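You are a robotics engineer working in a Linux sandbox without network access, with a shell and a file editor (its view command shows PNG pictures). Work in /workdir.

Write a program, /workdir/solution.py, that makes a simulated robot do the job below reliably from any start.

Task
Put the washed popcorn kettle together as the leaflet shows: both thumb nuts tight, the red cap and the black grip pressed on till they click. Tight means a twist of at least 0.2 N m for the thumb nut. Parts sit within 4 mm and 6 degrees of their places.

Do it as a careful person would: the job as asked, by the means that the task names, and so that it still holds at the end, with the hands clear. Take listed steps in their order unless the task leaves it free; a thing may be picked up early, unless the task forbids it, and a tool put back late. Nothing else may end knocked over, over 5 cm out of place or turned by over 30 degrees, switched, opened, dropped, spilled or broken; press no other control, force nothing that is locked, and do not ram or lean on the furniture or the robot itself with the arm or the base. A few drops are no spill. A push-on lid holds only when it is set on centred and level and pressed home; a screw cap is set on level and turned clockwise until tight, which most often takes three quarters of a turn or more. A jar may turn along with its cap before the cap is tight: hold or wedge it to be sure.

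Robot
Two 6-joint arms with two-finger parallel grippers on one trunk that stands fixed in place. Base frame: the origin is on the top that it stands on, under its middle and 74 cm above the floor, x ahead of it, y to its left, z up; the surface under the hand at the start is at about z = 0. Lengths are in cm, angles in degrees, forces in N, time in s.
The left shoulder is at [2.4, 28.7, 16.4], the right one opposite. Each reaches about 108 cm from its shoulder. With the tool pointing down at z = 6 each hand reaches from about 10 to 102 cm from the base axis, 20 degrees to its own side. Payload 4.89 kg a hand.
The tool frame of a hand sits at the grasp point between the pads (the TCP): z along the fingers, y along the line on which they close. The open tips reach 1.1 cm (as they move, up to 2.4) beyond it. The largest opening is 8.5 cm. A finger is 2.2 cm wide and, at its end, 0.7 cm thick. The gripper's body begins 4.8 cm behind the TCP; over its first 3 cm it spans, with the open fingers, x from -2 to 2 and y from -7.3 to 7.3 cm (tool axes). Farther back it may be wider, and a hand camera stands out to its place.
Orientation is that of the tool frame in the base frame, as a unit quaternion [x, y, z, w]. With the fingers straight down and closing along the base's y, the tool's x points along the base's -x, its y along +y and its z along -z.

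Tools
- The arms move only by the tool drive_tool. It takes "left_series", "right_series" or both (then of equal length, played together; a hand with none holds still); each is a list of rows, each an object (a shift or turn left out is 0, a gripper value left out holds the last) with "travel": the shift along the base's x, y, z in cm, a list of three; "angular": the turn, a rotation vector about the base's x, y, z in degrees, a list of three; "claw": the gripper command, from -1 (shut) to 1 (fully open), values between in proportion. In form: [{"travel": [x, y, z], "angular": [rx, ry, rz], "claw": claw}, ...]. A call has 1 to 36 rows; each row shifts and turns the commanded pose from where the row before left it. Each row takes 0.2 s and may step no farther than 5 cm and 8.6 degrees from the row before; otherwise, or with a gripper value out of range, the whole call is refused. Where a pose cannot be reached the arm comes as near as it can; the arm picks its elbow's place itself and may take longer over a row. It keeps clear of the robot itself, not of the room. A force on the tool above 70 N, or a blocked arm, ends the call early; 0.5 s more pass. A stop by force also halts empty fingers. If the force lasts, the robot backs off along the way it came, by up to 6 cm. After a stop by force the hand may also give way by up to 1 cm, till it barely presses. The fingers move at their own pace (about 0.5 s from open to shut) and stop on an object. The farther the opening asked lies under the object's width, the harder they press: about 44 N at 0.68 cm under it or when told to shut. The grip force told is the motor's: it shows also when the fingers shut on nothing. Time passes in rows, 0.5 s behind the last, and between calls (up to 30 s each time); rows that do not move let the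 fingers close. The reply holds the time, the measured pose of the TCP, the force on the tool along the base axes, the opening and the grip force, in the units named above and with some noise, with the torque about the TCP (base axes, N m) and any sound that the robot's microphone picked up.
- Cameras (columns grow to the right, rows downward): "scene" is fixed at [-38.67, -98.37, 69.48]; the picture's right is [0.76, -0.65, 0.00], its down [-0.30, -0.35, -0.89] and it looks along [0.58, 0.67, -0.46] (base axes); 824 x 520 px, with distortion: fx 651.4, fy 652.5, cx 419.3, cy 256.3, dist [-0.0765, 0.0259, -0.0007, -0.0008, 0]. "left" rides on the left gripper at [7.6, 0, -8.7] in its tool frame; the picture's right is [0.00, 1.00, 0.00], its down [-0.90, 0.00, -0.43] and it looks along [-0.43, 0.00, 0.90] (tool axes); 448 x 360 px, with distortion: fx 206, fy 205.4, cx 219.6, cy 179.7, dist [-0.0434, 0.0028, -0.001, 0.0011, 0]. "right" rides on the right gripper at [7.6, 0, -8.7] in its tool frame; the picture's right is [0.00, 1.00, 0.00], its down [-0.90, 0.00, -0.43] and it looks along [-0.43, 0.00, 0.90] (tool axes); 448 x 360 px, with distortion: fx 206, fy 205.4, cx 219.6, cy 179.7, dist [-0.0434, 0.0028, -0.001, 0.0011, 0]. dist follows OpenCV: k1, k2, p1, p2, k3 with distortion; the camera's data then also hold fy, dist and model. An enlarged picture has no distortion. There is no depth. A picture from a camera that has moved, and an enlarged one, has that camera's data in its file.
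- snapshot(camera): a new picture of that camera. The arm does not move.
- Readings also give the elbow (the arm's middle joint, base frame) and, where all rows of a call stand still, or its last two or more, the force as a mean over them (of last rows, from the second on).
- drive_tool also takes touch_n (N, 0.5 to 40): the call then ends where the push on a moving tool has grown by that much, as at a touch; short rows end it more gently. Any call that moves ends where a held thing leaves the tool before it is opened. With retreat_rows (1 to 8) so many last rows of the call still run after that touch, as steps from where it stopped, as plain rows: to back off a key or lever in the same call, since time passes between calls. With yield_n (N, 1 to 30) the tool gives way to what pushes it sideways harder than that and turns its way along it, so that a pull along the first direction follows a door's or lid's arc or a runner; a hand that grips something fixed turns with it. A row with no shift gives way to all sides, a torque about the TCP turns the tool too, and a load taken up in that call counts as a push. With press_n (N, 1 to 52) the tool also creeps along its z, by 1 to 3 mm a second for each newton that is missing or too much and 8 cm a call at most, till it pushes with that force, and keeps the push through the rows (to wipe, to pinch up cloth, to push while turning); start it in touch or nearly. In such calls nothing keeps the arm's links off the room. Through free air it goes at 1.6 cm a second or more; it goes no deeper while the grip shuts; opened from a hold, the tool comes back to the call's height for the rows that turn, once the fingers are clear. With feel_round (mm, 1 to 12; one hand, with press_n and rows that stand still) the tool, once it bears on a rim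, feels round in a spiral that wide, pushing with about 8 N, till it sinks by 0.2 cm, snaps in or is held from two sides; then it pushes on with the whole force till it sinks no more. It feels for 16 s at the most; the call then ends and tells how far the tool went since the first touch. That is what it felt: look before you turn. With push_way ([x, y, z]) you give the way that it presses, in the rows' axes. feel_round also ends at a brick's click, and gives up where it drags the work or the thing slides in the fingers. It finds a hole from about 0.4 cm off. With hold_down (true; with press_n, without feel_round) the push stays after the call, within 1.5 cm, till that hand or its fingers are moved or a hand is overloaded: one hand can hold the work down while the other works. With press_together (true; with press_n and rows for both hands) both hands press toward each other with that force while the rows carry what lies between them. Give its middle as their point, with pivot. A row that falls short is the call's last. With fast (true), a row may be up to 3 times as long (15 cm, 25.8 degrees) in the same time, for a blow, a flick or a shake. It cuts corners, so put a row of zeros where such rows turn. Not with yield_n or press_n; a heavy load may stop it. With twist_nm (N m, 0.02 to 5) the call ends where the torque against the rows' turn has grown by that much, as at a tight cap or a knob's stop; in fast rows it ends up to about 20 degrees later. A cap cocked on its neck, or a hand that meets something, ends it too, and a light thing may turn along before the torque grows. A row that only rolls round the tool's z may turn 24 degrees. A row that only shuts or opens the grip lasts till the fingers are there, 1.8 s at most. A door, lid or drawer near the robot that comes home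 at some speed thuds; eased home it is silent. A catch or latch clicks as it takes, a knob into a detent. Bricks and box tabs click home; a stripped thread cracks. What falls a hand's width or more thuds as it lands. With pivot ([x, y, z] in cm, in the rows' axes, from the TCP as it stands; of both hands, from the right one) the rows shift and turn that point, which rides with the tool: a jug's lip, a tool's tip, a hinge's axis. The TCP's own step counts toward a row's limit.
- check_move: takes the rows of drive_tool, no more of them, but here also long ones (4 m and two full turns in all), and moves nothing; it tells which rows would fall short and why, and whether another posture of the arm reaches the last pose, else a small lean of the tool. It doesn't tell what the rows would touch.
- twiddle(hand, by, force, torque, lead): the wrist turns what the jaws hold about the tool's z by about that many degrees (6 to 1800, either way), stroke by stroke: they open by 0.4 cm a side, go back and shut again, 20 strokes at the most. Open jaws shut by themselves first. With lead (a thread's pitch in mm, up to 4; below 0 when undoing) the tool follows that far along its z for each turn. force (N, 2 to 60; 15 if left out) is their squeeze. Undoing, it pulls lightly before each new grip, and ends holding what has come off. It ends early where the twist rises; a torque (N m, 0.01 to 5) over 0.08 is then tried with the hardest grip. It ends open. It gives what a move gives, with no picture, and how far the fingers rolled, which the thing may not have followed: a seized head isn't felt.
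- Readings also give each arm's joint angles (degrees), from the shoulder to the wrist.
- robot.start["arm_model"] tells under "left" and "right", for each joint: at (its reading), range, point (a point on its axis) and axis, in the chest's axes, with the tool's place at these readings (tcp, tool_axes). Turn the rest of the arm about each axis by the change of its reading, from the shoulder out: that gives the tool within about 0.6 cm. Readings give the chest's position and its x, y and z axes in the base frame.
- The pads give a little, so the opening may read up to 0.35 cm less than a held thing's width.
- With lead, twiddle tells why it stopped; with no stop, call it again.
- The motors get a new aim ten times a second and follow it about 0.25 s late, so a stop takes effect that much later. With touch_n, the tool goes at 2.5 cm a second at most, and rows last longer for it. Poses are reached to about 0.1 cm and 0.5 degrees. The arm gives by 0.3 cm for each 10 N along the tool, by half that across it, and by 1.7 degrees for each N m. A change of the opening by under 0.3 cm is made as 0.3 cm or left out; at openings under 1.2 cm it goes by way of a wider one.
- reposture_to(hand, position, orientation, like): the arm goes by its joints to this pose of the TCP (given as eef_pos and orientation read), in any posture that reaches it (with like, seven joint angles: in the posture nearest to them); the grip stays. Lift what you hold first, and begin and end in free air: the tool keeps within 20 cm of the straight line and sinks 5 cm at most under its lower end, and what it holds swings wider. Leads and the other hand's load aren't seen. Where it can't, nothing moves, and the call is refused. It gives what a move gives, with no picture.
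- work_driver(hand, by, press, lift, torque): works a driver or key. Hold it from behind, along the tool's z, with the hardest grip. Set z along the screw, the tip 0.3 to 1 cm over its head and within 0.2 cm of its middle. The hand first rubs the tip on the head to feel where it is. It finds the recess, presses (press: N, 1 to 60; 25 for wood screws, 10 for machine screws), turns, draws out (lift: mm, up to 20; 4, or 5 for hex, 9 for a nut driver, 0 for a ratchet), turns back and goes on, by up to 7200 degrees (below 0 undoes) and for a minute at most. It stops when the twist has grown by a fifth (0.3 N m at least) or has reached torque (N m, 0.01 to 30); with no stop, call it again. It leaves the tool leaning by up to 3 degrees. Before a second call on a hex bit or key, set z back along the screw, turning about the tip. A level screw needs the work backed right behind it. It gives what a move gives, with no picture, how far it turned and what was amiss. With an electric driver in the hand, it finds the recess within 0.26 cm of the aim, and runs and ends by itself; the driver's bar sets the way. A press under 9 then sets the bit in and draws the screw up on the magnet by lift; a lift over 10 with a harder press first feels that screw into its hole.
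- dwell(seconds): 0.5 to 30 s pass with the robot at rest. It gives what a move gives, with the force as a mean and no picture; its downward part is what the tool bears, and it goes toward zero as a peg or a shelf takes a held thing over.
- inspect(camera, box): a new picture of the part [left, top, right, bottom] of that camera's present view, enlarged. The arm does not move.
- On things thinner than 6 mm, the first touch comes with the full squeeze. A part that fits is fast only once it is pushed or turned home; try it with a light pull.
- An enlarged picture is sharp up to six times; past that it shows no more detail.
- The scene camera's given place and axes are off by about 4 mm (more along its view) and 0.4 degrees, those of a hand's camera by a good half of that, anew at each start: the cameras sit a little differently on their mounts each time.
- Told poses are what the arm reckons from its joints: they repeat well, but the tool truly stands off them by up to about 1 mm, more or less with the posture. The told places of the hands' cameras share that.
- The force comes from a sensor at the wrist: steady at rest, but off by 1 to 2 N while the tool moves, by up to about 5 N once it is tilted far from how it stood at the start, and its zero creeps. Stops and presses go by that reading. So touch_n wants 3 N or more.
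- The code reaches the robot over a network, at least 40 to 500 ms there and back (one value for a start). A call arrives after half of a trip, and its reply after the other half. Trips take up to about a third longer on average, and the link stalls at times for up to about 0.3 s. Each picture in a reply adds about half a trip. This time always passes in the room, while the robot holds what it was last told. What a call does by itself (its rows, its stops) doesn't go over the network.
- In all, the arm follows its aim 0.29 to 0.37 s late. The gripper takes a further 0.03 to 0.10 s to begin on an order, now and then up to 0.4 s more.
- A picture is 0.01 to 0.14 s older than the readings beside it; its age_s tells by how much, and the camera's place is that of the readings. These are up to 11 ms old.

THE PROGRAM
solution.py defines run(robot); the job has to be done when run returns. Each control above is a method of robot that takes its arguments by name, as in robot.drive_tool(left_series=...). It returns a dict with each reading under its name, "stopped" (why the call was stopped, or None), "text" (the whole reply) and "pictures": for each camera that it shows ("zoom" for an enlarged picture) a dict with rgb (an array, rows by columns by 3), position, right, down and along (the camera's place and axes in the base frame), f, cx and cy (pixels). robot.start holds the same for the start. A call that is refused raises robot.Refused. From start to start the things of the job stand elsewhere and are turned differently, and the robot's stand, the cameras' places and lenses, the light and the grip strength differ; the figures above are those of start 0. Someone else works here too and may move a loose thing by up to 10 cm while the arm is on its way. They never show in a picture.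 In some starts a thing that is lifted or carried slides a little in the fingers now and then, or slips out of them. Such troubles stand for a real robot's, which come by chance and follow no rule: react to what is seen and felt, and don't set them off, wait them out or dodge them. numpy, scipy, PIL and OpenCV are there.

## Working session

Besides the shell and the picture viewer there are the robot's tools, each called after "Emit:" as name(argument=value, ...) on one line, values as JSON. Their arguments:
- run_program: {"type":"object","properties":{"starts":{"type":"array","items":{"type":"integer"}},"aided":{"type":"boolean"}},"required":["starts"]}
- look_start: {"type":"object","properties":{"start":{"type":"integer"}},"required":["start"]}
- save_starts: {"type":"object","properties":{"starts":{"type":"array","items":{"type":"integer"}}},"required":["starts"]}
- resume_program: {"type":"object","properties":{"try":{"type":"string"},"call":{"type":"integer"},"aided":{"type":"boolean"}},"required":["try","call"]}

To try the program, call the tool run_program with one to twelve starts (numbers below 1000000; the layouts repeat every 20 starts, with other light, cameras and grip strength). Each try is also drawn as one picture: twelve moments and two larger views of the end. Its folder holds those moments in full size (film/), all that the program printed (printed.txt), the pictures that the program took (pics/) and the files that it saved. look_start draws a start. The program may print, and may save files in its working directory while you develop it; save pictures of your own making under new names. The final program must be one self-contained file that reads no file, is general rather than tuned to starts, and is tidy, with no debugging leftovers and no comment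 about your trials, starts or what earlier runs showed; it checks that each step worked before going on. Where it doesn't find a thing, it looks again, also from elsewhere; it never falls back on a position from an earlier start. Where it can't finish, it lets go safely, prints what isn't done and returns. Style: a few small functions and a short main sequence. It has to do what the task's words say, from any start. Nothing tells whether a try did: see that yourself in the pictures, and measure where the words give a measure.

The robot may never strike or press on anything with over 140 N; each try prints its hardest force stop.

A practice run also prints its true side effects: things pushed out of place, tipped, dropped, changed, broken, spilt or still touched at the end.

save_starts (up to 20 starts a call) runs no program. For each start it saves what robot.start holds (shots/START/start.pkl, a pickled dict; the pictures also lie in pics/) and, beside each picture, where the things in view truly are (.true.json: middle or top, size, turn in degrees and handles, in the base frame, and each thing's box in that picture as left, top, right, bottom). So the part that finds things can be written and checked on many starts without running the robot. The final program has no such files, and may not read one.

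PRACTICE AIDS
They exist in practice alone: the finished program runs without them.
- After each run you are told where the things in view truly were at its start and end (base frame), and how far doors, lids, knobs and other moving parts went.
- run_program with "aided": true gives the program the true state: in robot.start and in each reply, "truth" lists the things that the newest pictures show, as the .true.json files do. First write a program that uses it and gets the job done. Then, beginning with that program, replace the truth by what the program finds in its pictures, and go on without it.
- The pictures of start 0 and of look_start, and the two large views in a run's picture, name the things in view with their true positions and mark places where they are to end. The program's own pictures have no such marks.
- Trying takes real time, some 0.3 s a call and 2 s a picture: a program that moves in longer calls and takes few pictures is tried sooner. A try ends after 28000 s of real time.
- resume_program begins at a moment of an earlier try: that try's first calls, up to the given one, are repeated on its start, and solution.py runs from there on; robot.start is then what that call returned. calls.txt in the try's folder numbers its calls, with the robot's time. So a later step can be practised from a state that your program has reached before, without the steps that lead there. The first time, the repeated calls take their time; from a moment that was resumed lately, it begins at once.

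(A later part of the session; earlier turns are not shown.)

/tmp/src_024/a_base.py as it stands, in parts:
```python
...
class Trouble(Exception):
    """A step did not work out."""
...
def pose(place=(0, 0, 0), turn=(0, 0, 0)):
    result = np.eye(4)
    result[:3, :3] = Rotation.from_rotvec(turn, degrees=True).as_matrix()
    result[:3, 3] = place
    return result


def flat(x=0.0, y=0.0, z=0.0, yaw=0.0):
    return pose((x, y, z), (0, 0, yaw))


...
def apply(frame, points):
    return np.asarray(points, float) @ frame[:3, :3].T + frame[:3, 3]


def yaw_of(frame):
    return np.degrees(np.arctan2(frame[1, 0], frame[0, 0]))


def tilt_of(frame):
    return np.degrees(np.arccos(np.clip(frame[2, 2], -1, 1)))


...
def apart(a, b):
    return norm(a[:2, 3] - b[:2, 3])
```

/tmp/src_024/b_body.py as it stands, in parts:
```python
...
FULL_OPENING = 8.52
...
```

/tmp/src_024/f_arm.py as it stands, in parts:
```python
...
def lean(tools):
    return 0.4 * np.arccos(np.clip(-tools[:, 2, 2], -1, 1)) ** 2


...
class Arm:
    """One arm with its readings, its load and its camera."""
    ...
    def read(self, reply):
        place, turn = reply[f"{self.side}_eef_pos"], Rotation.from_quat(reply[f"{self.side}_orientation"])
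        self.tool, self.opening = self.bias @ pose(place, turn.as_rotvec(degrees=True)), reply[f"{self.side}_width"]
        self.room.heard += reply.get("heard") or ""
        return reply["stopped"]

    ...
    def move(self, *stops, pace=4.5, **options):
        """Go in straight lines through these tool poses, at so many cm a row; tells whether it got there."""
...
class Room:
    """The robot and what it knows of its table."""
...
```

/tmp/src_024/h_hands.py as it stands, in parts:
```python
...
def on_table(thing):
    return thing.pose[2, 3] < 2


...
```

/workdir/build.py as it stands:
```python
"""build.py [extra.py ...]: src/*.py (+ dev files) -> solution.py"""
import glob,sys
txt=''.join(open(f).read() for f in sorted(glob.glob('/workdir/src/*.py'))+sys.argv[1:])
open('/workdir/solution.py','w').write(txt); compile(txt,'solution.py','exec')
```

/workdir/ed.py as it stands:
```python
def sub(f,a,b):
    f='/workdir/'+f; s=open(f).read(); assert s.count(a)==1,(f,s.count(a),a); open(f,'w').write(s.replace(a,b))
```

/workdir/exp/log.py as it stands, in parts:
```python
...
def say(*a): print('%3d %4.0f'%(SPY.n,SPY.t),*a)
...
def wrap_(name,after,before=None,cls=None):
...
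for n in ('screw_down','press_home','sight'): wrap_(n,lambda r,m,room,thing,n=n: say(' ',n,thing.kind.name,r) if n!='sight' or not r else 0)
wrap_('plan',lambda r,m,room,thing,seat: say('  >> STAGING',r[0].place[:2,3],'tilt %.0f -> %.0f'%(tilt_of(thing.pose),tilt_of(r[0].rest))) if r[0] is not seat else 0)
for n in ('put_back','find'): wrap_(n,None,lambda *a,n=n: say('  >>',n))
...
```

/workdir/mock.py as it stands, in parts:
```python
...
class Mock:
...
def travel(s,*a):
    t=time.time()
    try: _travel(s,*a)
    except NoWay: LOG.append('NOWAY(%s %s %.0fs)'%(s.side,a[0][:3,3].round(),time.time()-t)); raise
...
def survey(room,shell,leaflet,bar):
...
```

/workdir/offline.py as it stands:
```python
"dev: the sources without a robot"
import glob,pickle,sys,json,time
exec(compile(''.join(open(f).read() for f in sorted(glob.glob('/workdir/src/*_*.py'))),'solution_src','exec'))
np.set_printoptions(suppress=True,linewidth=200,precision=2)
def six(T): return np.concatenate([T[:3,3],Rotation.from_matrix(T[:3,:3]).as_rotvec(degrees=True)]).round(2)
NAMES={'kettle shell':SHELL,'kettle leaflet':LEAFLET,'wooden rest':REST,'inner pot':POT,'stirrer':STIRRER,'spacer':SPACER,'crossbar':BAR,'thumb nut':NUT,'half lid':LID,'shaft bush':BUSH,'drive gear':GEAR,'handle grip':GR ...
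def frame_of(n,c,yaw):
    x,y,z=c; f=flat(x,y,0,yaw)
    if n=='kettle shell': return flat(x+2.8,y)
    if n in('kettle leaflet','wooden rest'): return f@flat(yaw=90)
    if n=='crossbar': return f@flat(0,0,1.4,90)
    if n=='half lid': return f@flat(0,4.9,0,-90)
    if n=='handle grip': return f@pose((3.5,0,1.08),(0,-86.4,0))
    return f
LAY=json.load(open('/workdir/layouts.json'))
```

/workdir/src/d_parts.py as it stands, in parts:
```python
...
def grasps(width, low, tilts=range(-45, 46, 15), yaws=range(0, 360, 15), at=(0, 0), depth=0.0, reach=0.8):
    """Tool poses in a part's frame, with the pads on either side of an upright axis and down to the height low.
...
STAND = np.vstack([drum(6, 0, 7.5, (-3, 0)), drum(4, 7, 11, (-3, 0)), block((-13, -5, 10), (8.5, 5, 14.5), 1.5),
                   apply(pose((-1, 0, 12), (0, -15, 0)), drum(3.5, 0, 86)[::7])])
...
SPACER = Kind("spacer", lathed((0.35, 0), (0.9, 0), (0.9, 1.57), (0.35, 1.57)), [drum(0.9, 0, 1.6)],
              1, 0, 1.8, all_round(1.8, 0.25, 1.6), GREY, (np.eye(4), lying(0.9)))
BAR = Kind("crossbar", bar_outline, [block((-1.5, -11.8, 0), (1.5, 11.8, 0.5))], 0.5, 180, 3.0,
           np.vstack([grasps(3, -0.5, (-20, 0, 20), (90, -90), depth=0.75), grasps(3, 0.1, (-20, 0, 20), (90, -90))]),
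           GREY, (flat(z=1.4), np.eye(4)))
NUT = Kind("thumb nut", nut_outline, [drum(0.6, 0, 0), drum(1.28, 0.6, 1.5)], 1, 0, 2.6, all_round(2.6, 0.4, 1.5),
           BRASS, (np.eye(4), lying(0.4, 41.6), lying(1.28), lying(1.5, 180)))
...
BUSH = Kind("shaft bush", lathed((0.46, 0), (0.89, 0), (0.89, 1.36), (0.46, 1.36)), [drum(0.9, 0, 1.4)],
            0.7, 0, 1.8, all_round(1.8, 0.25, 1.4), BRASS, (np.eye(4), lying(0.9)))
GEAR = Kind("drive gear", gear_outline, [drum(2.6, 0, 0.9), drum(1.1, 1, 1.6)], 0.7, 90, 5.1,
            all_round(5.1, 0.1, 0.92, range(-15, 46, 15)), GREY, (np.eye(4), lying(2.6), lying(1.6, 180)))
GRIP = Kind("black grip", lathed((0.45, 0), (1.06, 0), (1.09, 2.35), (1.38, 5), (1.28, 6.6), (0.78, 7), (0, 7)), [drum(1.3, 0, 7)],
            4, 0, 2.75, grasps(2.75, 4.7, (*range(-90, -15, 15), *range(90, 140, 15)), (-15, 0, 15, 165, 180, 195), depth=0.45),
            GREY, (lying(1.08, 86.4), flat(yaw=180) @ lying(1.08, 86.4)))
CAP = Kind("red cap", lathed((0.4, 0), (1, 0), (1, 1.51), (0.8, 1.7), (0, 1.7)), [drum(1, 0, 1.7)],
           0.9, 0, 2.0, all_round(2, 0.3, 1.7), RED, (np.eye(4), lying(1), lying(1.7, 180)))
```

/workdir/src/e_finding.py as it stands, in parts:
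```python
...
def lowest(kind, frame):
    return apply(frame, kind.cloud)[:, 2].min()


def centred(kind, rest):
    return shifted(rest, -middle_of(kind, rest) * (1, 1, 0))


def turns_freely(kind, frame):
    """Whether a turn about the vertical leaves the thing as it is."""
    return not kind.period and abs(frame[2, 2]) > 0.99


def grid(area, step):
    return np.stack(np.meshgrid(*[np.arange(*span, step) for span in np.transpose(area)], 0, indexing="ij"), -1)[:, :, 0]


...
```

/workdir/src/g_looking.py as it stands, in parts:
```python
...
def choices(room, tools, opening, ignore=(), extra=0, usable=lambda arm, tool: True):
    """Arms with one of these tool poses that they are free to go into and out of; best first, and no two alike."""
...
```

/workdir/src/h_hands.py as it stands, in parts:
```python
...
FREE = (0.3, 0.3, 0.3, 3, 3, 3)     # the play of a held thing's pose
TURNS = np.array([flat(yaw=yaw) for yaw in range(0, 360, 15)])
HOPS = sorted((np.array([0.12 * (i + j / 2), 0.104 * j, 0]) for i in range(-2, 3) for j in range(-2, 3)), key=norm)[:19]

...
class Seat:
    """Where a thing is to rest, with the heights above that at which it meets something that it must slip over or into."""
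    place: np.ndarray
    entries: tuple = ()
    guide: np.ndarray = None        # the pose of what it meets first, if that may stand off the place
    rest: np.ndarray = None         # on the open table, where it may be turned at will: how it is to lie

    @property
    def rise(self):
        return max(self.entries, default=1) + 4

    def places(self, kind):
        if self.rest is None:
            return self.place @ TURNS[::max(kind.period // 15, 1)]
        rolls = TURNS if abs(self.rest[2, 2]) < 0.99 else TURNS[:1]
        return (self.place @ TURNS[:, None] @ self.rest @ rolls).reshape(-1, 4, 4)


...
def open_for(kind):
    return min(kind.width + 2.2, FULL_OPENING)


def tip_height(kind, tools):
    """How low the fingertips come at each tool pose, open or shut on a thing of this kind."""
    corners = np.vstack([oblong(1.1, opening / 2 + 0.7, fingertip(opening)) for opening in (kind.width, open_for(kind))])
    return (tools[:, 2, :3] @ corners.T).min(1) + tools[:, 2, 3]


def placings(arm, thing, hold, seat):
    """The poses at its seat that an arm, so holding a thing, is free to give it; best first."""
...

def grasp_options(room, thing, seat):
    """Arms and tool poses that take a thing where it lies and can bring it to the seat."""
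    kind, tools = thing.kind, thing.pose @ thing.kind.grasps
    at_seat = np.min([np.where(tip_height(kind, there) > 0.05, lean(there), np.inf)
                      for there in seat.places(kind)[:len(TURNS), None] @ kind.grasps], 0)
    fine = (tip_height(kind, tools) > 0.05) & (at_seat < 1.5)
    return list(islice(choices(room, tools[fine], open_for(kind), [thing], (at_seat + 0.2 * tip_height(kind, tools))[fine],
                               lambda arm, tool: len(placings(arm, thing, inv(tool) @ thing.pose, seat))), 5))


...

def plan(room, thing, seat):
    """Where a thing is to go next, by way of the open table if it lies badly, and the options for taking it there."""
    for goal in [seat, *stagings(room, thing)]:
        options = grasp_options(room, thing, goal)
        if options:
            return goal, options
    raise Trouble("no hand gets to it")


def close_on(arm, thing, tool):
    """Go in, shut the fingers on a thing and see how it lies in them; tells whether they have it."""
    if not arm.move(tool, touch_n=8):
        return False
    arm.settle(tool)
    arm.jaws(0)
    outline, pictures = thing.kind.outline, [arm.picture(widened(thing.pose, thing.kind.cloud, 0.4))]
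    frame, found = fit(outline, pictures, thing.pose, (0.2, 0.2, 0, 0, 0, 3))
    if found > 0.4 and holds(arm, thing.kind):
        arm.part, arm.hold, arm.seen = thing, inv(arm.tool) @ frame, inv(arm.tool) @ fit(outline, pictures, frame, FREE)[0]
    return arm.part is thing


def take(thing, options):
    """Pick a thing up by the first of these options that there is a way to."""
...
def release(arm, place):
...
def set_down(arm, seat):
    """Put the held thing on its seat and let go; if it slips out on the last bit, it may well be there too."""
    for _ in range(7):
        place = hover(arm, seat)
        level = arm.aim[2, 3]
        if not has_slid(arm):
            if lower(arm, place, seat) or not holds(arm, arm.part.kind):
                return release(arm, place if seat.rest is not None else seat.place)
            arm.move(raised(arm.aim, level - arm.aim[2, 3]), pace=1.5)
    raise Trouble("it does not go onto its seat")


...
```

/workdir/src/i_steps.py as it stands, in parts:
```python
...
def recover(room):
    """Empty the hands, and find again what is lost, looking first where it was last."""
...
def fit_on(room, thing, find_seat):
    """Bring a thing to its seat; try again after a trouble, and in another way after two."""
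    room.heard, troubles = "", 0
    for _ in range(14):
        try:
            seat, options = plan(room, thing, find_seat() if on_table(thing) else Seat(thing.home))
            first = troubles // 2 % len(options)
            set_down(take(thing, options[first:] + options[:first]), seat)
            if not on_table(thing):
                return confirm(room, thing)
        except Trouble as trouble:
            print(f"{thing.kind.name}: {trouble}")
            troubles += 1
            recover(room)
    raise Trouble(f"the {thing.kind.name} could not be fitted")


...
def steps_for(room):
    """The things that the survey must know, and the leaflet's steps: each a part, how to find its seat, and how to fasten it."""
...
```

```bash
cd /workdir && cat > mock2.py <<'E'
"dev: planning after random drops"
exec(open('/workdir/mock.py').read().split("if __name__")[0])
def sight(room,thing): return True
rng=np.random.default_rng(int(sys.argv[1]))
for n in map(int,sys.argv[2:]):
    LAYOUT=LAY[str(n%20)]; LOG=[]; room=Room(Mock()); marks,steps=steps_for(room)
    _f=find; find=lambda *a:None; Arm.travel=lambda s,g,*a:s.move(g); survey(room,*marks)
    room.things[-1].pose=flat(*marks[2].pose[:2,3],0,yaw_of(marks[2].pose))
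    for a in room.arms: a.travel(a.park)
    for thing,find_seat,_ in steps:
        seat=find_seat(); k=thing.kind; start=thing.pose
        if len(k.rests)>1:
          for rep in range(2):
            others=cKDTree(np.vstack([STAND]+[apply(o.pose,o.kind.cloud) for o in room.things if o is not thing]))
            while True:
                u=rng.uniform(0,1); xy=start[:2,3]*(1-u)+u*seat.place[:2,3]+rng.normal(0,7,2)
                rest=k.rests[rng.integers(1,len(k.rests))]
                if k is GEAR: rest=k.rests[2]
                thing.pose=flat(*xy,0,rng.uniform(0,360))@centred(k,rest)
                if others.query(apply(thing.pose,k.cloud))[0].min()>.3 and norm(xy-seat.place[:2,3])>9 and norm(xy-(6,-42))>10 and xy[1]>marks[0].pose[1,3]-62 and xy[0]<marks[1].pose[0,3]-11: break
            out='%d %-10s %s tilt %3.0f yaw %4.0f:'%(n,k.name,xy.round(),tilt_of(thing.pose),yaw_of(thing.pose@pose(turn=(0,-90,0))) if 30<tilt_of(thing.pose)<100 else 0); t0=time.time()
            for i in range(5):
                try: goal,opts=plan(room,thing,seat)
                except Trouble as e: out+=' FAIL'; break
                arm,tool=opts[0]; hold=inv(tool)@thing.pose; place=placings(arm,thing,hold,goal)[0]
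                out+=' %s%d/%d(%d)'%(arm.side[0],round(180-tilt_of(tool)),round(180-tilt_of(place@inv(hold))),len(opts))
                if goal is seat: out+=' SEAT'; break
                out+='->%s t%d'%(place[:2,3].round(),round(tilt_of(place))); thing.pose=place
            else: out+=' LOOP'
            print(out,'%.0fs'%(time.time()-t0),flush=True)
        thing.pose=seat.place
E
(timeout 500 python3 mock2.py 1 0 1 2 3 > /tmp/a.txt 2>&1 &  timeout 500 python3 mock2.py 2 4 5 6 7 > /tmp/b.txt 2>&1; wait); cat /tmp/a.txt /tmp/b.txt
```

```text
0 spacer     [37. -3.] tilt  90 yaw  -68: FAIL 0s
0 spacer     [ 31. -19.] tilt  90 yaw   18: l0/90(1) SEAT 0s
0 spacer     [ 18. -15.] tilt  90 yaw  -61: r45/45(3) SEAT 0s
0 spacer     [ 19. -18.] tilt  90 yaw   90: r0/90(3) SEAT 0s
0 crossbar   [ 29. -15.] tilt   0 yaw    0: FAIL 0s
0 crossbar   [ 36. -15.] tilt   0 yaw    0: FAIL 0s
0 thumb nut  [ 30. -22.] tilt 180 yaw    0: r45/45(5)->[ 27. -26.] t90 r0/0(4)->[ 26. -25.] t90 r0/0(3)->[ 26. -25.] t90 r0/0(3)->[ 26. -25.] t90 r0/0(3)->[ 26. -25.] t90 LOOP 4s
0 thumb nut  [ 37. -33.] tilt 180 yaw    0: r45/45(5)->[ 27. -28.] t90 r45/45(5)->[ 27. -28.] t90 r45/45(4)->[ 27. -28.] t90 r45/45(4)->[ 27. -28.] t90 r45/45(4)->[ 27. -28.] t90 LOOP 3s
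0 thumb nut  [ 17. -34.] tilt  90 yaw  118: r45/45(2) SEAT 0s
0 thumb nut  [ 22. -21.] tilt 180 yaw    0: r45/45(5)->[ 27. -26.] t90 r0/90(1) SEAT 1s
0 shaft bush [ 35. -32.] tilt  90 yaw -142: r0/0(5)->[ 28. -31.] t90 r45/45(2) SEAT 1s
0 shaft bush [ 36. -26.] tilt  90 yaw   55: r0/0(2)->[ 27. -28.] t90 r45/45(2) SEAT 1s
0 drive gear [41. 24.] tilt 180 yaw    0: l45/47(5)->[43. 24.] t90 l47/45(1) SEAT 1s
0 drive gear [38. 23.] tilt 180 yaw    0: l45/47(5)->[39. 24.] t90 l45/45(1) SEAT 1s
0 black grip [10.  4.] tilt  86 yaw  -85: FAIL 1s
0 black grip [11.  5.] tilt  86 yaw  -58: r41/45(2) SEAT 0s
0 red cap    [ 16. -10.] tilt 180 yaw    0: r45/45(5)->[ 27. -26.] t90 r0/90(1) SEAT 1s
0 red cap    [ 21. -37.] tilt  90 yaw  -67: FAIL 0s
1 spacer     [ 23. -12.] tilt  90 yaw    0: FAIL 0s
1 spacer     [ 5. -6.] tilt  90 yaw -132: FAIL 0s
1 spacer     [ 27. -28.] tilt  90 yaw  -35: r45/45(3) SEAT 0s
1 spacer     [ 13. -27.] tilt  90 yaw  -39: r45/45(2)->[ 27. -30.] t90 r45/45(3)->[ 27. -30.] t90 r45/45(3)->[ 27. -30.] t90 r45/45(3)->[ 27. -30.] t90 r45/45(3)->[ 27. -30.] t90 LOOP 1s
1 crossbar   [ 38. -23.] tilt   0 yaw    0: r20/20(3) SEAT 0s
1 crossbar   [ 42. -22.] tilt   0 yaw    0: r0/0(4) SEAT 0s
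1 thumb nut  [ 36. -26.] tilt 180 yaw    0: r45/45(5)->[ 29. -32.] t90 r45/45(5)->[ 29. -32.] t90 r45/45(5)->[ 29. -32.] t90 r45/45(5)->[ 29. -32.] t90 r45/45(5)->[ 29. -32.] t90 LOOP 4s
1 thumb nut  [ 37. -23.] tilt  42 yaw -124: r14/30(4) SEAT 0s
1 thumb nut  [ 18. -18.] tilt 180 yaw    0: r45/45(5)->[ 27. -31.] t90 r45/45(2)->[ 29. -32.] t90 r0/90(1) SEAT 2s
1 thumb nut  [ 13. -22.] tilt  42 yaw   62: r27/15(5) SEAT 0s
1 shaft bush [ 32. -40.] tilt  90 yaw  -86: r45/45(2) SEAT 0s
1 shaft bush [ 39. -48.] tilt  90 yaw   87: r45/45(2) SEAT 0s
1 drive gear [26. 15.] tilt 180 yaw    0: l45/47(5)->[27. 19.] t90 l47/45(1) SEAT 1s
1 drive gear [34.  8.] tilt 180 yaw    0: l45/47(5)->[29. 19.] t90 l47/45(1) SEAT 2s
1 black grip [19. 20.] tilt  86 yaw  -42: l41/45(2) SEAT 0s
1 black grip [21. 16.] tilt  86 yaw   22: l56/30(4) SEAT 0s
1 red cap    [ 22. -33.] tilt  90 yaw  -29: r45/45(1) SEAT 0s
1 red cap    [ 24. -59.] tilt 180 yaw    0: r45/45(5)->[ 26. -49.] t90 r45/45(1) SEAT 1s
2 spacer     [25. -8.] tilt  90 yaw   42: l0/90(1) SEAT 0s
2 spacer     [ 11. -28.] tilt  90 yaw  150: r45/45(2) SEAT 0s
2 spacer     [ 27. -27.] tilt  90 yaw  161: r0/90(1) SEAT 0s
2 spacer     [ 31. -16.] tilt  90 yaw   -0: r45/45(3) SEAT 0s
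2 crossbar   [39. -9.] tilt   0 yaw    0: FAIL 0s
2 crossbar   [45. -4.] tilt   0 yaw    0: FAIL 0s
2 thumb nut  [ 34. -45.] tilt  42 yaw   59: r14/30(4) SEAT 0s
2 thumb nut  [ 36. -37.] tilt 180 yaw    0: r45/45(5)->[ 29. -28.] t90 r0/0(5)->[ 28. -27.] t90 r0/0(4)->[ 28. -27.] t90 r0/0(4)->[ 28. -27.] t90 r0/0(4)->[ 28. -27.] t90 LOOP 3s
2 thumb nut  [ 49. -22.] tilt  90 yaw   69: r0/90(1) SEAT 0s
2 thumb nut  [ 25. -17.] tilt  90 yaw  173: r45/45(3) SEAT 0s
2 shaft bush [ 29. -36.] tilt  90 yaw   41: r45/45(4) SEAT 0s
2 shaft bush [ 35. -24.] tilt  90 yaw  -72: r45/45(2) SEAT 0s
2 drive gear [22.  7.] tilt 180 yaw    0: l15/15(4)->[26. 28.] t180 l45/47(5)->[27. 28.] t90 l15/15(5)->[26. 27.] t90 l15/15(5)->[26. 27.] t90 l15/15(5)->[26. 27.] t90 LOOP 9s
2 drive gear [16. 35.] tilt 180 yaw    0: l45/47(2)->[27. 32.] t90 l15/15(5)->[26. 33.] t90 l47/45(1) SEAT 2s
2 black grip [ 5. 15.] tilt  86 yaw -139: l19/75(1) SEAT 0s
2 black grip [11.  4.] tilt  86 yaw -115: l34/34(2)->[29. 28.] t86 l15/4(5)->[31. 30.] t86 r4/90(2) SEAT 1s
2 red cap    [ 40. -27.] tilt  90 yaw    5: l0/90(1) SEAT 0s
2 red cap    [ 35. -32.] tilt  90 yaw -123: r0/90(2) SEAT 0s
3 spacer     [ 27. -25.] tilt  90 yaw   27: r45/45(2) SEAT 0s
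3 spacer     [ 18. -43.] tilt  90 yaw  -28: r45/45(2) SEAT 0s
3 spacer     [40.  2.] tilt  90 yaw -120: FAIL 0s
3 spacer     [ 25. -10.] tilt  90 yaw -179: r45/45(3) SEAT 0s
3 crossbar   [41. -8.] tilt   0 yaw    0: FAIL 0s
3 crossbar   [22. -8.] tilt   0 yaw    0: r0/0(4) SEAT 0s
3 thumb nut  [44. 10.] tilt 180 yaw    0: l45/45(5)->[52. 17.] t90 l0/90(1) SEAT 1s
3 thumb nut  [29. -9.] tilt  90 yaw -116: l0/90(1) SEAT 0s
3 thumb nut  [ 26. -13.] tilt 180 yaw    0: r45/45(5)->[ 27. -20.] t90 r45/45(3) SEAT 1s
3 thumb nut  [ 26. -39.] tilt  42 yaw -155: r21/45(2) SEAT 0s
3 shaft bush [ 21. -24.] tilt  90 yaw -134: r0/0(2)->[ 26. -21.] t90 r0/0(2)->[ 26. -21.] t90 r0/0(2)->[ 26. -21.] t90 r0/0(2)->[ 26. -21.] t90 r0/0(2)->[ 26. -21.] t90 LOOP 2s
3 shaft bush [20. -5.] tilt  90 yaw -106: r0/0(4)->[ 26. -21.] t90 r0/0(2)->[ 26. -21.] t90 r0/0(2)->[ 26. -21.] t90 r0/0(2)->[ 26. -21.] t90 r0/0(2)->[ 26. -21.] t90 LOOP 3s
3 drive gear [22. 25.] tilt 180 yaw    0: l45/47(5)->[27. 28.] t90 l15/15(5)->[26. 27.] t90 l15/15(5)->[26. 27.] t90 l15/15(5)->[26. 27.] t90 l15/15(5)->[26. 27.] t90 LOOP 7s
3 drive gear [30. 44.] tilt 180 yaw    0: l45/47(4)->[27. 32.] t90 l15/15(5)->[26. 33.] t90 l47/45(1) SEAT 7s
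3 black grip [42. 29.] tilt  86 yaw  -31: l41/45(3) SEAT 0s
3 black grip [13.  7.] tilt  86 yaw  -61: l19/75(3) SEAT 0s
3 red cap    [ 32. -22.] tilt 180 yaw    0: r45/45(5)->[ 27. -24.] t90 r0/90(1) SEAT 1s
3 red cap    [ 26. -27.] tilt  90 yaw  -95: r0/90(1) SEAT 0s
4 spacer     [ 20. -19.] tilt  90 yaw   36: l0/90(1) SEAT 0s
4 spacer     [30. -5.] tilt  90 yaw  -55: FAIL 0s
4 spacer     [ 27. -24.] tilt  90 yaw  141: r45/45(3) SEAT 0s
4 spacer     [ 29. -28.] tilt  90 yaw   69: r0/90(1) SEAT 0s
4 crossbar   [ 36. -50.] tilt   0 yaw    0: r0/0(1) SEAT 0s
4 crossbar   [ 42. -35.] tilt   0 yaw    0: r0/0(4) SEAT 0s
4 thumb nut  [28. -8.] tilt 180 yaw    0: FAIL 4s
4 thumb nut  [21. -5.] tilt  90 yaw -104: FAIL 1s
4 thumb nut  [ 25. -45.] tilt  42 yaw  147: r21/45(1) SEAT 0s
4 thumb nut  [39. -1.] tilt  42 yaw   23: FAIL 1s
4 shaft bush [ 47. -27.] tilt  90 yaw  -16: FAIL 0s
4 shaft bush [ 36. -39.] tilt  90 yaw  106: FAIL 0s
4 drive gear [31. 47.] tilt 180 yaw    0: l45/47(3)->[35. 32.] t90 l15/15(5)->[34. 33.] t90 l47/45(2) SEAT 4s
4 drive gear [36.  9.] tilt 180 yaw    0: l45/47(5)->[43. 19.] t90 l47/45(1) SEAT 1s
4 black grip [17.  5.] tilt  86 yaw  104: r19/75(3) SEAT 0s
4 black grip [23. 21.] tilt  86 yaw -118: l41/45(2) SEAT 0s
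4 red cap    [ 35. -35.] tilt 180 yaw    0: r45/45(5)->[ 33. -33.] t90 r0/90(2) SEAT 1s
4 red cap    [29.  4.] tilt 180 yaw    0: l45/45(5)->[29. 18.] t90 l45/45(4) SEAT 1s
5 spacer     [ 38. -14.] tilt  90 yaw   32: l0/90(1) SEAT 0s
5 spacer     [ 43. -48.] tilt  90 yaw  166: r0/0(2)->[48. 13.] t90 l45/45(5) SEAT 1s
5 spacer     [ 12. -11.] tilt  90 yaw  -84: r0/90(1) SEAT 0s
5 spacer     [ 29. -34.] tilt  90 yaw  138: r0/90(1) SEAT 0s
5 crossbar   [ 32. -16.] tilt   0 yaw    0: FAIL 0s
5 crossbar   [21. -9.] tilt   0 yaw    0: FAIL 0s
5 thumb nut  [13.  5.] tilt  42 yaw  158: l21/45(4) SEAT 0s
5 thumb nut  [ 30. -16.] tilt  42 yaw -123: r14/30(3) SEAT 0s
5 thumb nut  [ 23. -33.] tilt  90 yaw  -80: r45/45(2)->[ 27. -30.] t90 r45/45(3)->[ 27. -30.] t90 r45/45(3)->[ 27. -30.] t90 r45/45(3)->[ 27. -30.] t90 r45/45(3)->[ 27. -30.] t90 LOOP 2s
5 thumb nut  [ 23. -32.] tilt 180 yaw    0: r45/45(5)->[ 27. -29.] t90 r45/45(4)->[ 27. -30.] t90 r45/45(3)->[ 27. -30.] t90 r45/45(3)->[ 27. -30.] t90 r45/45(3)->[ 27. -30.] t90 LOOP 2s
5 shaft bush [ 26. -41.] tilt  90 yaw  -49: r45/45(1) SEAT 0s
5 shaft bush [ 22. -23.] tilt  90 yaw  -64: r45/45(2)->[ 26. -48.] t90 r45/45(4)->[ 26. -48.] t90 r45/45(4)->[ 26. -48.] t90 r45/45(4)->[ 26. -48.] t90 r45/45(4)->[ 26. -48.] t90 LOOP 1s
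5 drive gear [37. 31.] tilt 180 yaw    0: l45/47(5)->[39. 30.] t90 l15/0(5)->[38. 31.] t90 l47/45(1) SEAT 3s
5 drive gear [26. 23.] tilt 180 yaw    0: l45/47(5)->[31. 24.] t90 l47/45(1) SEAT 1s
5 black grip [14. 25.] tilt  86 yaw   38: l19/75(1) SEAT 0s
5 black grip [21. 24.] tilt  86 yaw   44: l41/45(2) SEAT 0s
5 red cap    [40. -3.] tilt  90 yaw  -39: FAIL 0s
5 red cap    [20. -9.] tilt 180 yaw    0: l45/45(2)->[27. 24.] t90 l0/90(1) SEAT 1s
6 spacer     [30. -9.] tilt  90 yaw   80: FAIL 0s
6 spacer     [ 36. -26.] tilt  90 yaw  163: l0/90(1) SEAT 0s
6 spacer     [ 29. -32.] tilt  90 yaw  -92: r0/90(3) SEAT 0s
6 spacer     [ 33. -27.] tilt  90 yaw -100: r0/90(3) SEAT 0s
6 crossbar   [ 30. -19.] tilt   0 yaw    0: FAIL 0s
6 crossbar   [ 40. -25.] tilt   0 yaw    0: r0/0(4) SEAT 0s
6 thumb nut  [45.  1.] tilt 180 yaw    0: l45/45(5)->[ 27. -34.] t90 r45/45(3)->[ 27. -34.] t90 r45/45(4)->[ 27. -34.] t90 r45/45(4)->[ 27. -34.] t90 r45/45(4)->[ 27. -34.] t90 LOOP 2s
6 thumb nut  [43.  8.] tilt  42 yaw  147: l14/30(4) SEAT 0s
6 thumb nut  [ 28. -45.] tilt  42 yaw -107: r14/30(3) SEAT 0s
6 thumb nut  [ 26. -28.] tilt 180 yaw    0: r45/45(5)->[ 27. -34.] t90 r45/45(4)->[ 27. -34.] t90 r45/45(4)->[ 27. -34.] t90 r45/45(4)->[ 27. -34.] t90 r45/45(4)->[ 27. -34.] t90 LOOP 3s
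6 shaft bush [ 22. -24.] tilt  90 yaw  180: r0/0(2)->[52. 11.] t90 l45/45(2) SEAT 1s
6 shaft bush [ 27. -24.] tilt  90 yaw   68: r0/0(2)->[51. 10.] t90 l0/0(5)->[51. 10.] t90 l0/0(4)->[51. 10.] t90 l0/0(4)->[51. 10.] t90 l0/0(4)->[51. 10.] t90 LOOP 2s
6 drive gear [31. 24.] tilt 180 yaw    0: l45/47(5)->[37. 21.] t90 l47/45(1) SEAT 1s
6 drive gear [41. 18.] tilt 180 yaw    0: l45/47(5)->[43. 19.] t90 l47/45(1) SEAT 1s
6 black grip [26. 28.] tilt  86 yaw  158: r19/75(2) SEAT 0s
6 black grip [23.  9.] tilt  86 yaw  171: r26/60(3) SEAT 0s
6 red cap    [ 42. -46.] tilt 180 yaw    0: r45/45(5)->[ 28. -47.] t90 r45/45(1) SEAT 1s
6 red cap    [ 30. -25.] tilt 180 yaw    0: r45/45(5)->[ 27. -34.] t90 r45/45(3)->[ 27. -34.] t90 r45/45(4)->[ 27. -34.] t90 r45/45(4)->[ 27. -34.] t90 r45/45(4)->[ 27. -34.] t90 LOOP 2s
7 spacer     [ 30. -40.] tilt  90 yaw  123: r0/0(4)->[ 38. -51.] t90 r45/45(4) SEAT 1s
7 spacer     [ 35. -27.] tilt  90 yaw  117: r45/45(2)->[51. 21.] t90 l0/90(1) SEAT 0s
7 spacer     [ 25. -12.] tilt  90 yaw   52: r0/90(1) SEAT 0s
7 spacer     [ 22. -32.] tilt  90 yaw -137: r45/45(2)->[51. 21.] t90 r0/90(1) SEAT 0s
7 crossbar   [ 42. -12.] tilt   0 yaw    0: r0/0(3) SEAT 0s
7 crossbar   [ 32. -18.] tilt   0 yaw    0: r0/0(4) SEAT 0s
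7 thumb nut  [41.  2.] tilt 180 yaw    0: FAIL 3s
7 thumb nut  [ 39. -20.] tilt  42 yaw -116: r21/45(4) SEAT 0s
7 thumb nut  [ 28. -42.] tilt 180 yaw    0: r45/45(5)->[ 29. -41.] t90 r45/45(4)->[ 29. -41.] t90 r45/45(4)->[ 29. -41.] t90 r45/45(4)->[ 29. -41.] t90 r45/45(4)->[ 29. -41.] t90 LOOP 2s
7 thumb nut  [ 34. -20.] tilt 180 yaw    0: r45/45(5)->[ 27. -39.] t90 r45/45(4)->[ 27. -40.] t90 r45/45(4)->[ 27. -40.] t90 r45/45(4)->[ 27. -40.] t90 r45/45(4)->[ 27. -40.] t90 LOOP 2s
7 shaft bush [ 49. -16.] tilt  90 yaw -153: r45/45(2) SEAT 0s
7 shaft bush [45. -6.] tilt  90 yaw  148: FAIL 0s
7 drive gear [29. 36.] tilt 180 yaw    0: l45/47(5)->[27. 32.] t90 l15/15(5)->[26. 33.] t90 l47/45(1) SEAT 2s
7 drive gear [30. 17.] tilt 180 yaw    0: l45/47(4)->[29. 28.] t90 l15/15(5)->[28. 27.] t90 l47/45(1) SEAT 4s
7 black grip [29. 20.] tilt  86 yaw  -12: l19/75(3) SEAT 0s
7 black grip [26. 19.] tilt  86 yaw -148: l41/45(3) SEAT 0s
7 red cap    [ 34. -25.] tilt 180 yaw    0: r45/45(5)->[ 29. -27.] t90 r45/45(3) SEAT 1s
7 red cap    [35. -9.] tilt 180 yaw    0: r45/45(5)->[ 27. -22.] t90 r0/90(1) SEAT 1s
```

```bash
cd /workdir && python3 - <<'E'
from ed import sub
f='src/h_hands.py'
sub(f,'''TURNS = np.array([flat(yaw=yaw) for yaw in range(0, 360, 15)])
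''','')
sub(f,'''    rest: np.ndarray = None         # on the open table, where it may be turned at will: how it is to lie
''','')
sub(f,'''        if self.rest is None:
            return self.place @ TURNS[::max(kind.period // 15, 1)]
        rolls = TURNS if abs(self.rest[2, 2]) < 0.99 else TURNS[:1]
        return (self.place @ TURNS[:, None] @ self.rest @ rolls).reshape(-1, 4, 4)
''','''        return np.array([self.place @ flat(yaw=yaw) for yaw in range(0, 360, kind.period or 15)])
''')
sub(f,'min(kind.width + 2.2, FULL_OPENING)','kind.width + 1.6')
sub(f,'release(arm, place if seat.rest is not None else seat.place)','release(arm, seat.place)')
s=open(f).read()
a,b=s.index('def grasp_options('),s.index('def close_on(')
s=s[:a]+'''def grasp_options(room, thing, frame, seat):
    """Arms and tool poses that take a thing lying at this pose and can bring it to the seat."""
    kind, tools = thing.kind, frame @ thing.kind.grasps
    at_seat = np.min([np.where(tip_height(kind, there) > 0.05, lean(there), np.inf) for there in seat.places(kind)[:, None] @ kind.grasps], 0)
    fine = (tip_height(kind, tools) > 0.05) & (at_seat < 1.5) & (lean(tools) < 0.6)
    return list(islice(choices(room, tools[fine], open_for(kind), [thing], (at_seat + 0.2 * tip_height(kind, tools))[fine],
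                               lambda arm, tool: len(placings(arm, thing, inv(tool) @ frame, seat))), 5))


def open_spots(room, thing):
    """A few spots on the table that are far from all other things and near to this one."""
    spots = grid(((26, -50), (53, 33)), 2).reshape(-1, 3)
    others = np.vstack([apply(other.pose, other.kind.cloud) for other in room.things if other is not thing])
    merit = np.minimum(cKDTree(others[:, :2]).query(spots[:, :2])[0], 14) - 0.05 * norm(spots - thing.pose[:3, 3], axis=1)
    for _ in range(4):
        best = spots[merit.argmax()]
        merit[norm(spots - best, axis=1) < 10] = -np.inf
        yield best


def plan(room, thing, seat):
    """Where a thing may go next, with the options for taking it there.

    First comes its seat, then a way of lying on the open table from which it can go to its seat, then any other.
    """
    kind, second_best = thing.kind, []
    stagings = [flat(*spot, yaw) @ centred(kind, rest) for rest in kind.rests if lowest(kind, rest) < 0.5
                for spot in open_spots(room, thing) for yaw in ([0] if turns_freely(kind, rest) else range(0, 360, 45))]
    for goal in [seat, *map(Seat, stagings)]:
        options = grasp_options(room, thing, thing.pose, goal)
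        if options and (goal is seat or grasp_options(room, thing, goal.place, seat)):
            yield goal, options
        elif options and apart(goal.place, thing.pose) > 5:
            second_best.append((goal, options))
    yield from second_best


'''+s[b:]
open(f,'w').write(s)
sub('src/d_parts.py','''           np.vstack([grasps(3, -0.5, (-20, 0, 20), (90, -90), depth=0.75), grasps(3, 0.1, (-20, 0, 20), (90, -90))]),
''','''           np.vstack([grasps(3, -0.5, (-20, 0, 20), (90, -90), depth=0.75),
                      *[grasps(3, 0.1, (-20, 0, 20), (90, -90), (0, y)) for y in (0, 5, -5)]]),
''')
sub('src/i_steps.py','''            seat, options = plan(room, thing, find_seat() if on_table(thing) else Seat(thing.home))
            first = troubles // 2 % len(options)
            set_down(take(thing, options[first:] + options[:first]), seat)
''','''            seat, options = next_move(room, thing, find_seat() if on_table(thing) else Seat(thing.home), troubles // 2)
            set_down(take(thing, options), seat)
''')
sub('src/h_hands.py','def plan(room','def moves(room')
sub('src/h_hands.py','def close_on(','''def next_move(room, thing, seat, skip):
    """The best of those moves, passing over so many options that have been tried."""
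    ranked = list(islice(((goal, options[i:]) for goal, options in moves(room, thing, seat) for i in range(min(len(options), 3))), skip + 1))
    if not ranked:
        raise Trouble("no hand gets to it")
    return ranked[skip % len(ranked)]


def close_on(''')
sub('exp/log.py',"wrap_('plan',lambda r,m,room,thing,seat: say('  >> STAGING',r[0].place[:2,3],'tilt %.0f -> %.0f'%(tilt_of(thing.pose),tilt_of(r[0].rest)))","wrap_('next_move',lambda r,m,room,thing,seat,skip: say('  >> STAGING',r[0].place[:2,3],'tilt %.0f -> %.0f'%(tilt_of(thing.pose),tilt_of(r[0].place)))")
sub('mock2.py','plan(room,thing,seat)','next_move(room,thing,seat,0)')
sub('mock2.py','thing.pose=place\n','thing.pose=goal.place\n')
E
(timeout 550 python3 mock2.py 1 0 1 2 3 > /tmp/a.txt 2>&1 &  timeout 550 python3 mock2.py 2 4 5 6 7 > /tmp/b.txt 2>&1; wait); cat /tmp/a.txt /tmp/b.txt | grep -v "): *SEAT\|: [rl][0-9/]*([0-9]) SEAT"; cat /tmp/a.txt /tmp/b.txt | wc -l
```

```text
0 spacer     [37. -3.] tilt  90 yaw  -68: FAIL 1s
0 thumb nut  [ 30. -22.] tilt 180 yaw    0: r45/45(5)->[ 25. -25.] t90 r45/45(2) SEAT 4s
0 thumb nut  [ 37. -33.] tilt 180 yaw    0: r45/45(5)->[ 25. -27.] t90 r45/45(2) SEAT 2s
0 thumb nut  [ 22. -21.] tilt 180 yaw    0: r45/45(5)->[ 27. -26.] t90 r0/90(1) SEAT 1s
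0 shaft bush [ 35. -32.] tilt  90 yaw -142: r0/0(2)->[ 28. -30.] t90 r45/45(2) SEAT 1s
0 shaft bush [ 36. -26.] tilt  90 yaw   55: r0/0(2)->[ 28. -28.] t90 r45/45(2) SEAT 1s
0 drive gear [41. 24.] tilt 180 yaw    0: l45/47(5)->[43. 24.] t90 l47/45(1) SEAT 1s
0 drive gear [38. 23.] tilt 180 yaw    0: l45/45(2)->[39. 25.] t90 l47/45(1) SEAT 2s
0 black grip [10.  4.] tilt  86 yaw  -85: FAIL 2s
0 red cap    [ 16. -10.] tilt 180 yaw    0: r45/45(5)->[ 27. -26.] t90 r0/90(1) SEAT 0s
0 red cap    [ 21. -37.] tilt  90 yaw  -67: FAIL 1s
1 spacer     [ 23. -12.] tilt  90 yaw    0: FAIL 1s
1 spacer     [ 5. -6.] tilt  90 yaw -132: FAIL 1s
1 spacer     [ 13. -27.] tilt  90 yaw  -39: r45/45(2)->[43. 18.] t90 l45/45(5) SEAT 1s
1 thumb nut  [ 36. -26.] tilt 180 yaw    0: l45/45(2)->[53. 11.] t90 l0/90(1) SEAT 9s
1 thumb nut  [ 18. -18.] tilt 180 yaw    0: r45/45(5)->[43. 18.] t90 l45/45(3) SEAT 7s
1 drive gear [26. 15.] tilt 180 yaw    0: l45/45(5)->[27. 18.] t90 l47/45(1) SEAT 1s
1 drive gear [34.  8.] tilt 180 yaw    0: l45/47(3)->[29. 18.] t90 l47/45(1) SEAT 1s
1 red cap    [ 24. -59.] tilt 180 yaw    0: r45/45(5)->[ 26. -39.] t90 r45/45(1) SEAT 3s
2 thumb nut  [ 36. -37.] tilt 180 yaw    0: r45/45(5)->[ 27. -27.] t90 r45/45(2) SEAT 2s
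2 drive gear [22.  7.] tilt 180 yaw    0: r45/47(1)->[ 25. -21.] t90 r47/45(1) SEAT 4s
2 drive gear [16. 35.] tilt 180 yaw    0: l45/47(1)->[27. 33.] t90 l47/45(1) SEAT 1s
2 black grip [11.  4.] tilt  86 yaw -115: l34/37(2)->[28. 30.] t86 l41/45(3) SEAT 1s
2 red cap    [ 40. -27.] tilt  90 yaw    5: FAIL 1s
3 spacer     [40.  2.] tilt  90 yaw -120: FAIL 1s
3 thumb nut  [44. 10.] tilt 180 yaw    0: l45/45(4)->[53. 17.] t90 l0/90(1) SEAT 2s
3 thumb nut  [ 26. -13.] tilt 180 yaw    0: r45/45(5)->[ 27. -20.] t90 r0/90(1) SEAT 1s
3 shaft bush [ 21. -24.] tilt  90 yaw -134: r0/0(2)->[ 26. -22.] t90 r45/45(2) SEAT 1s
3 shaft bush [20. -5.] tilt  90 yaw -106: r0/0(2)->[ 26. -22.] t90 r45/45(2) SEAT 1s
3 drive gear [22. 25.] tilt 180 yaw    0: l45/47(2)->[27. 29.] t90 l47/45(1) SEAT 1s
3 drive gear [30. 44.] tilt 180 yaw    0: l45/45(1)->[43. 29.] t90 l47/45(1) SEAT 5s
3 red cap    [ 32. -22.] tilt 180 yaw    0: r45/45(5)->[ 27. -24.] t90 r0/90(1) SEAT 0s
4 spacer     [30. -5.] tilt  90 yaw  -55: FAIL 1s
4 thumb nut  [28. -8.] tilt 180 yaw    0: FAIL 12s
4 thumb nut  [21. -5.] tilt  90 yaw -104: FAIL 2s
4 thumb nut  [39. -1.] tilt  42 yaw   23: FAIL 4s
4 shaft bush [ 47. -27.] tilt  90 yaw  -16: FAIL 1s
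4 shaft bush [ 36. -39.] tilt  90 yaw  106: FAIL 1s
4 drive gear [31. 47.] tilt 180 yaw    0: r45/47(1)->[43. 33.] t90 l47/45(2) SEAT 4s
4 drive gear [36.  9.] tilt 180 yaw    0: l45/47(3)->[43. 18.] t90 l47/45(1) SEAT 1s
4 red cap    [ 35. -35.] tilt 180 yaw    0: r45/45(4)->[ 33. -34.] t90 r0/90(1) SEAT 1s
4 red cap    [29.  4.] tilt 180 yaw    0: l45/45(5)->[29. 18.] t90 l0/90(2) SEAT 0s
5 spacer     [ 43. -48.] tilt  90 yaw  166: r0/0(2)->[49. 12.] t90 l0/90(3) SEAT 1s
5 crossbar   [21. -9.] tilt   0 yaw    0: FAIL 1s
5 thumb nut  [ 23. -33.] tilt  90 yaw  -80: r45/45(2)->[48. 13.] t90 r45/45(5) SEAT 2s
5 thumb nut  [ 23. -32.] tilt 180 yaw    0: r45/45(5)->[48. 13.] t90 r45/45(5) SEAT 8s
5 shaft bush [ 22. -23.] tilt  90 yaw  -64: r0/0(2)->[ 26. -30.] t90 r45/45(2) SEAT 1s
5 drive gear [37. 31.] tilt 180 yaw    0: l45/45(3)->[39. 31.] t90 l47/45(1) SEAT 2s
5 drive gear [26. 23.] tilt 180 yaw    0: l45/47(1)->[31. 25.] t90 l47/45(1) SEAT 1s
5 red cap    [40. -3.] tilt  90 yaw  -39: FAIL 1s
5 red cap    [20. -9.] tilt 180 yaw    0: l45/45(1)->[27. 24.] t90 l0/90(1) SEAT 0s
6 spacer     [30. -9.] tilt  90 yaw   80: FAIL 1s
6 thumb nut  [45.  1.] tilt 180 yaw    0: l45/45(5)->[27. 16.] t90 l0/90(1) SEAT 7s
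6 thumb nut  [ 26. -28.] tilt 180 yaw    0: r45/45(5)->[27. 16.] t90 r0/90(1) SEAT 5s
6 shaft bush [ 22. -24.] tilt  90 yaw  180: r0/0(2)->[53. 10.] t90 l45/45(2) SEAT 1s
6 shaft bush [ 27. -24.] tilt  90 yaw   68: r0/0(2)->[53. 10.] t90 l45/45(2) SEAT 1s
6 drive gear [31. 24.] tilt 180 yaw    0: l45/47(5)->[37. 20.] t90 l47/45(2) SEAT 1s
6 drive gear [41. 18.] tilt 180 yaw    0: l45/47(5)->[43. 18.] t90 l47/45(1) SEAT 1s
6 red cap    [ 42. -46.] tilt 180 yaw    0: r45/45(5)->[ 28. -37.] t90 r45/45(1) SEAT 3s
6 red cap    [ 30. -25.] tilt 180 yaw    0: l45/45(2)->[53. 11.] t90 l0/90(2) SEAT 7s
7 spacer     [ 30. -40.] tilt  90 yaw  123: r0/0(3)->[ 39. -49.] t90 r45/45(2) SEAT 0s
7 spacer     [ 35. -27.] tilt  90 yaw  117: r45/45(2)->[51. 21.] t90 l0/90(1) SEAT 0s
7 spacer     [ 22. -32.] tilt  90 yaw -137: r45/45(2)->[51. 21.] t90 r0/90(1) SEAT 0s
7 thumb nut  [41.  2.] tilt 180 yaw    0: FAIL 13s
7 thumb nut  [ 28. -42.] tilt 180 yaw    0: r45/45(5)->[ 28. -41.] t90 r45/45(2) SEAT 1s
7 thumb nut  [ 34. -20.] tilt 180 yaw    0: r45/45(5)->[ 26. -39.] t90 r45/45(1) SEAT 2s
7 shaft bush [45. -6.] tilt  90 yaw  148: FAIL 1s
7 drive gear [29. 36.] tilt 180 yaw    0: l45/47(2)->[25. 31.] t90 l45/45(1) SEAT 4s
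7 drive gear [30. 17.] tilt 180 yaw    0: l45/45(2)->[29. 29.] t90 l47/45(1) SEAT 1s
7 red cap    [ 34. -25.] tilt 180 yaw    0: r45/45(5)->[ 29. -26.] t90 r0/90(1) SEAT 0s
7 red cap    [35. -9.] tilt 180 yaw    0: r45/45(5)->[ 27. -22.] t90 r0/90(1) SEAT 0s
144
```

```bash
cd /workdir && cat > exp/flip.py <<'E'
RNG=np.random.default_rng()
def mess(room,thing,rest):
    spots=list(open_spots(room,thing))
    goals=[Seat(flat(*s,yaw)@centred(thing.kind,rest)) for s in spots[:2] for yaw in RNG.permutation(np.arange(0,360,45))]
    say('##### MESS',thing.kind.name,'to tilt %.0f'%tilt_of(rest))
    for i in range(6):
        try:
            goal=next((g for g in goals if grasp_options(room,thing,thing.pose,g)),goals[0])
            seat,options=next_move(room,thing,goal,i//3)
            set_down(take(thing,options),seat)
            if seat is goal: break
        except Trouble as e:
            say('mess:',e); recover(room)
    thing.pose=None; recover(room); say('##### MESSED tilt %.0f'%tilt_of(thing.pose))
TODO={SPACER:[1,1],NUT:[3,1],BUSH:[1],GEAR:[2],CAP:[2],BAR:[1]}
_fit_on=fit_on
def fit_on(room,thing,find_seat):
    if TODO.get(thing.kind): mess(room,thing,thing.kind.rests[TODO[thing.kind].pop(0)])
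    _fit_on(room,thing,find_seat)
    pickle.dump(RECS,open('recs.pkl','wb'))
def screw_down(room,nut): return True
_press_home=press_home
def press_home(room,thing):
    r=_press_home(room,thing)
    if thing.kind is CAP:
        room.heard=''; say('##### TIP TEST'); _press_home(room,next(t for t in room.things if t.kind is GRIP)); room.heard='snap'
    return r
E
python3 build.py exp/log.py exp/flip.py
```

```text
(no output)
```

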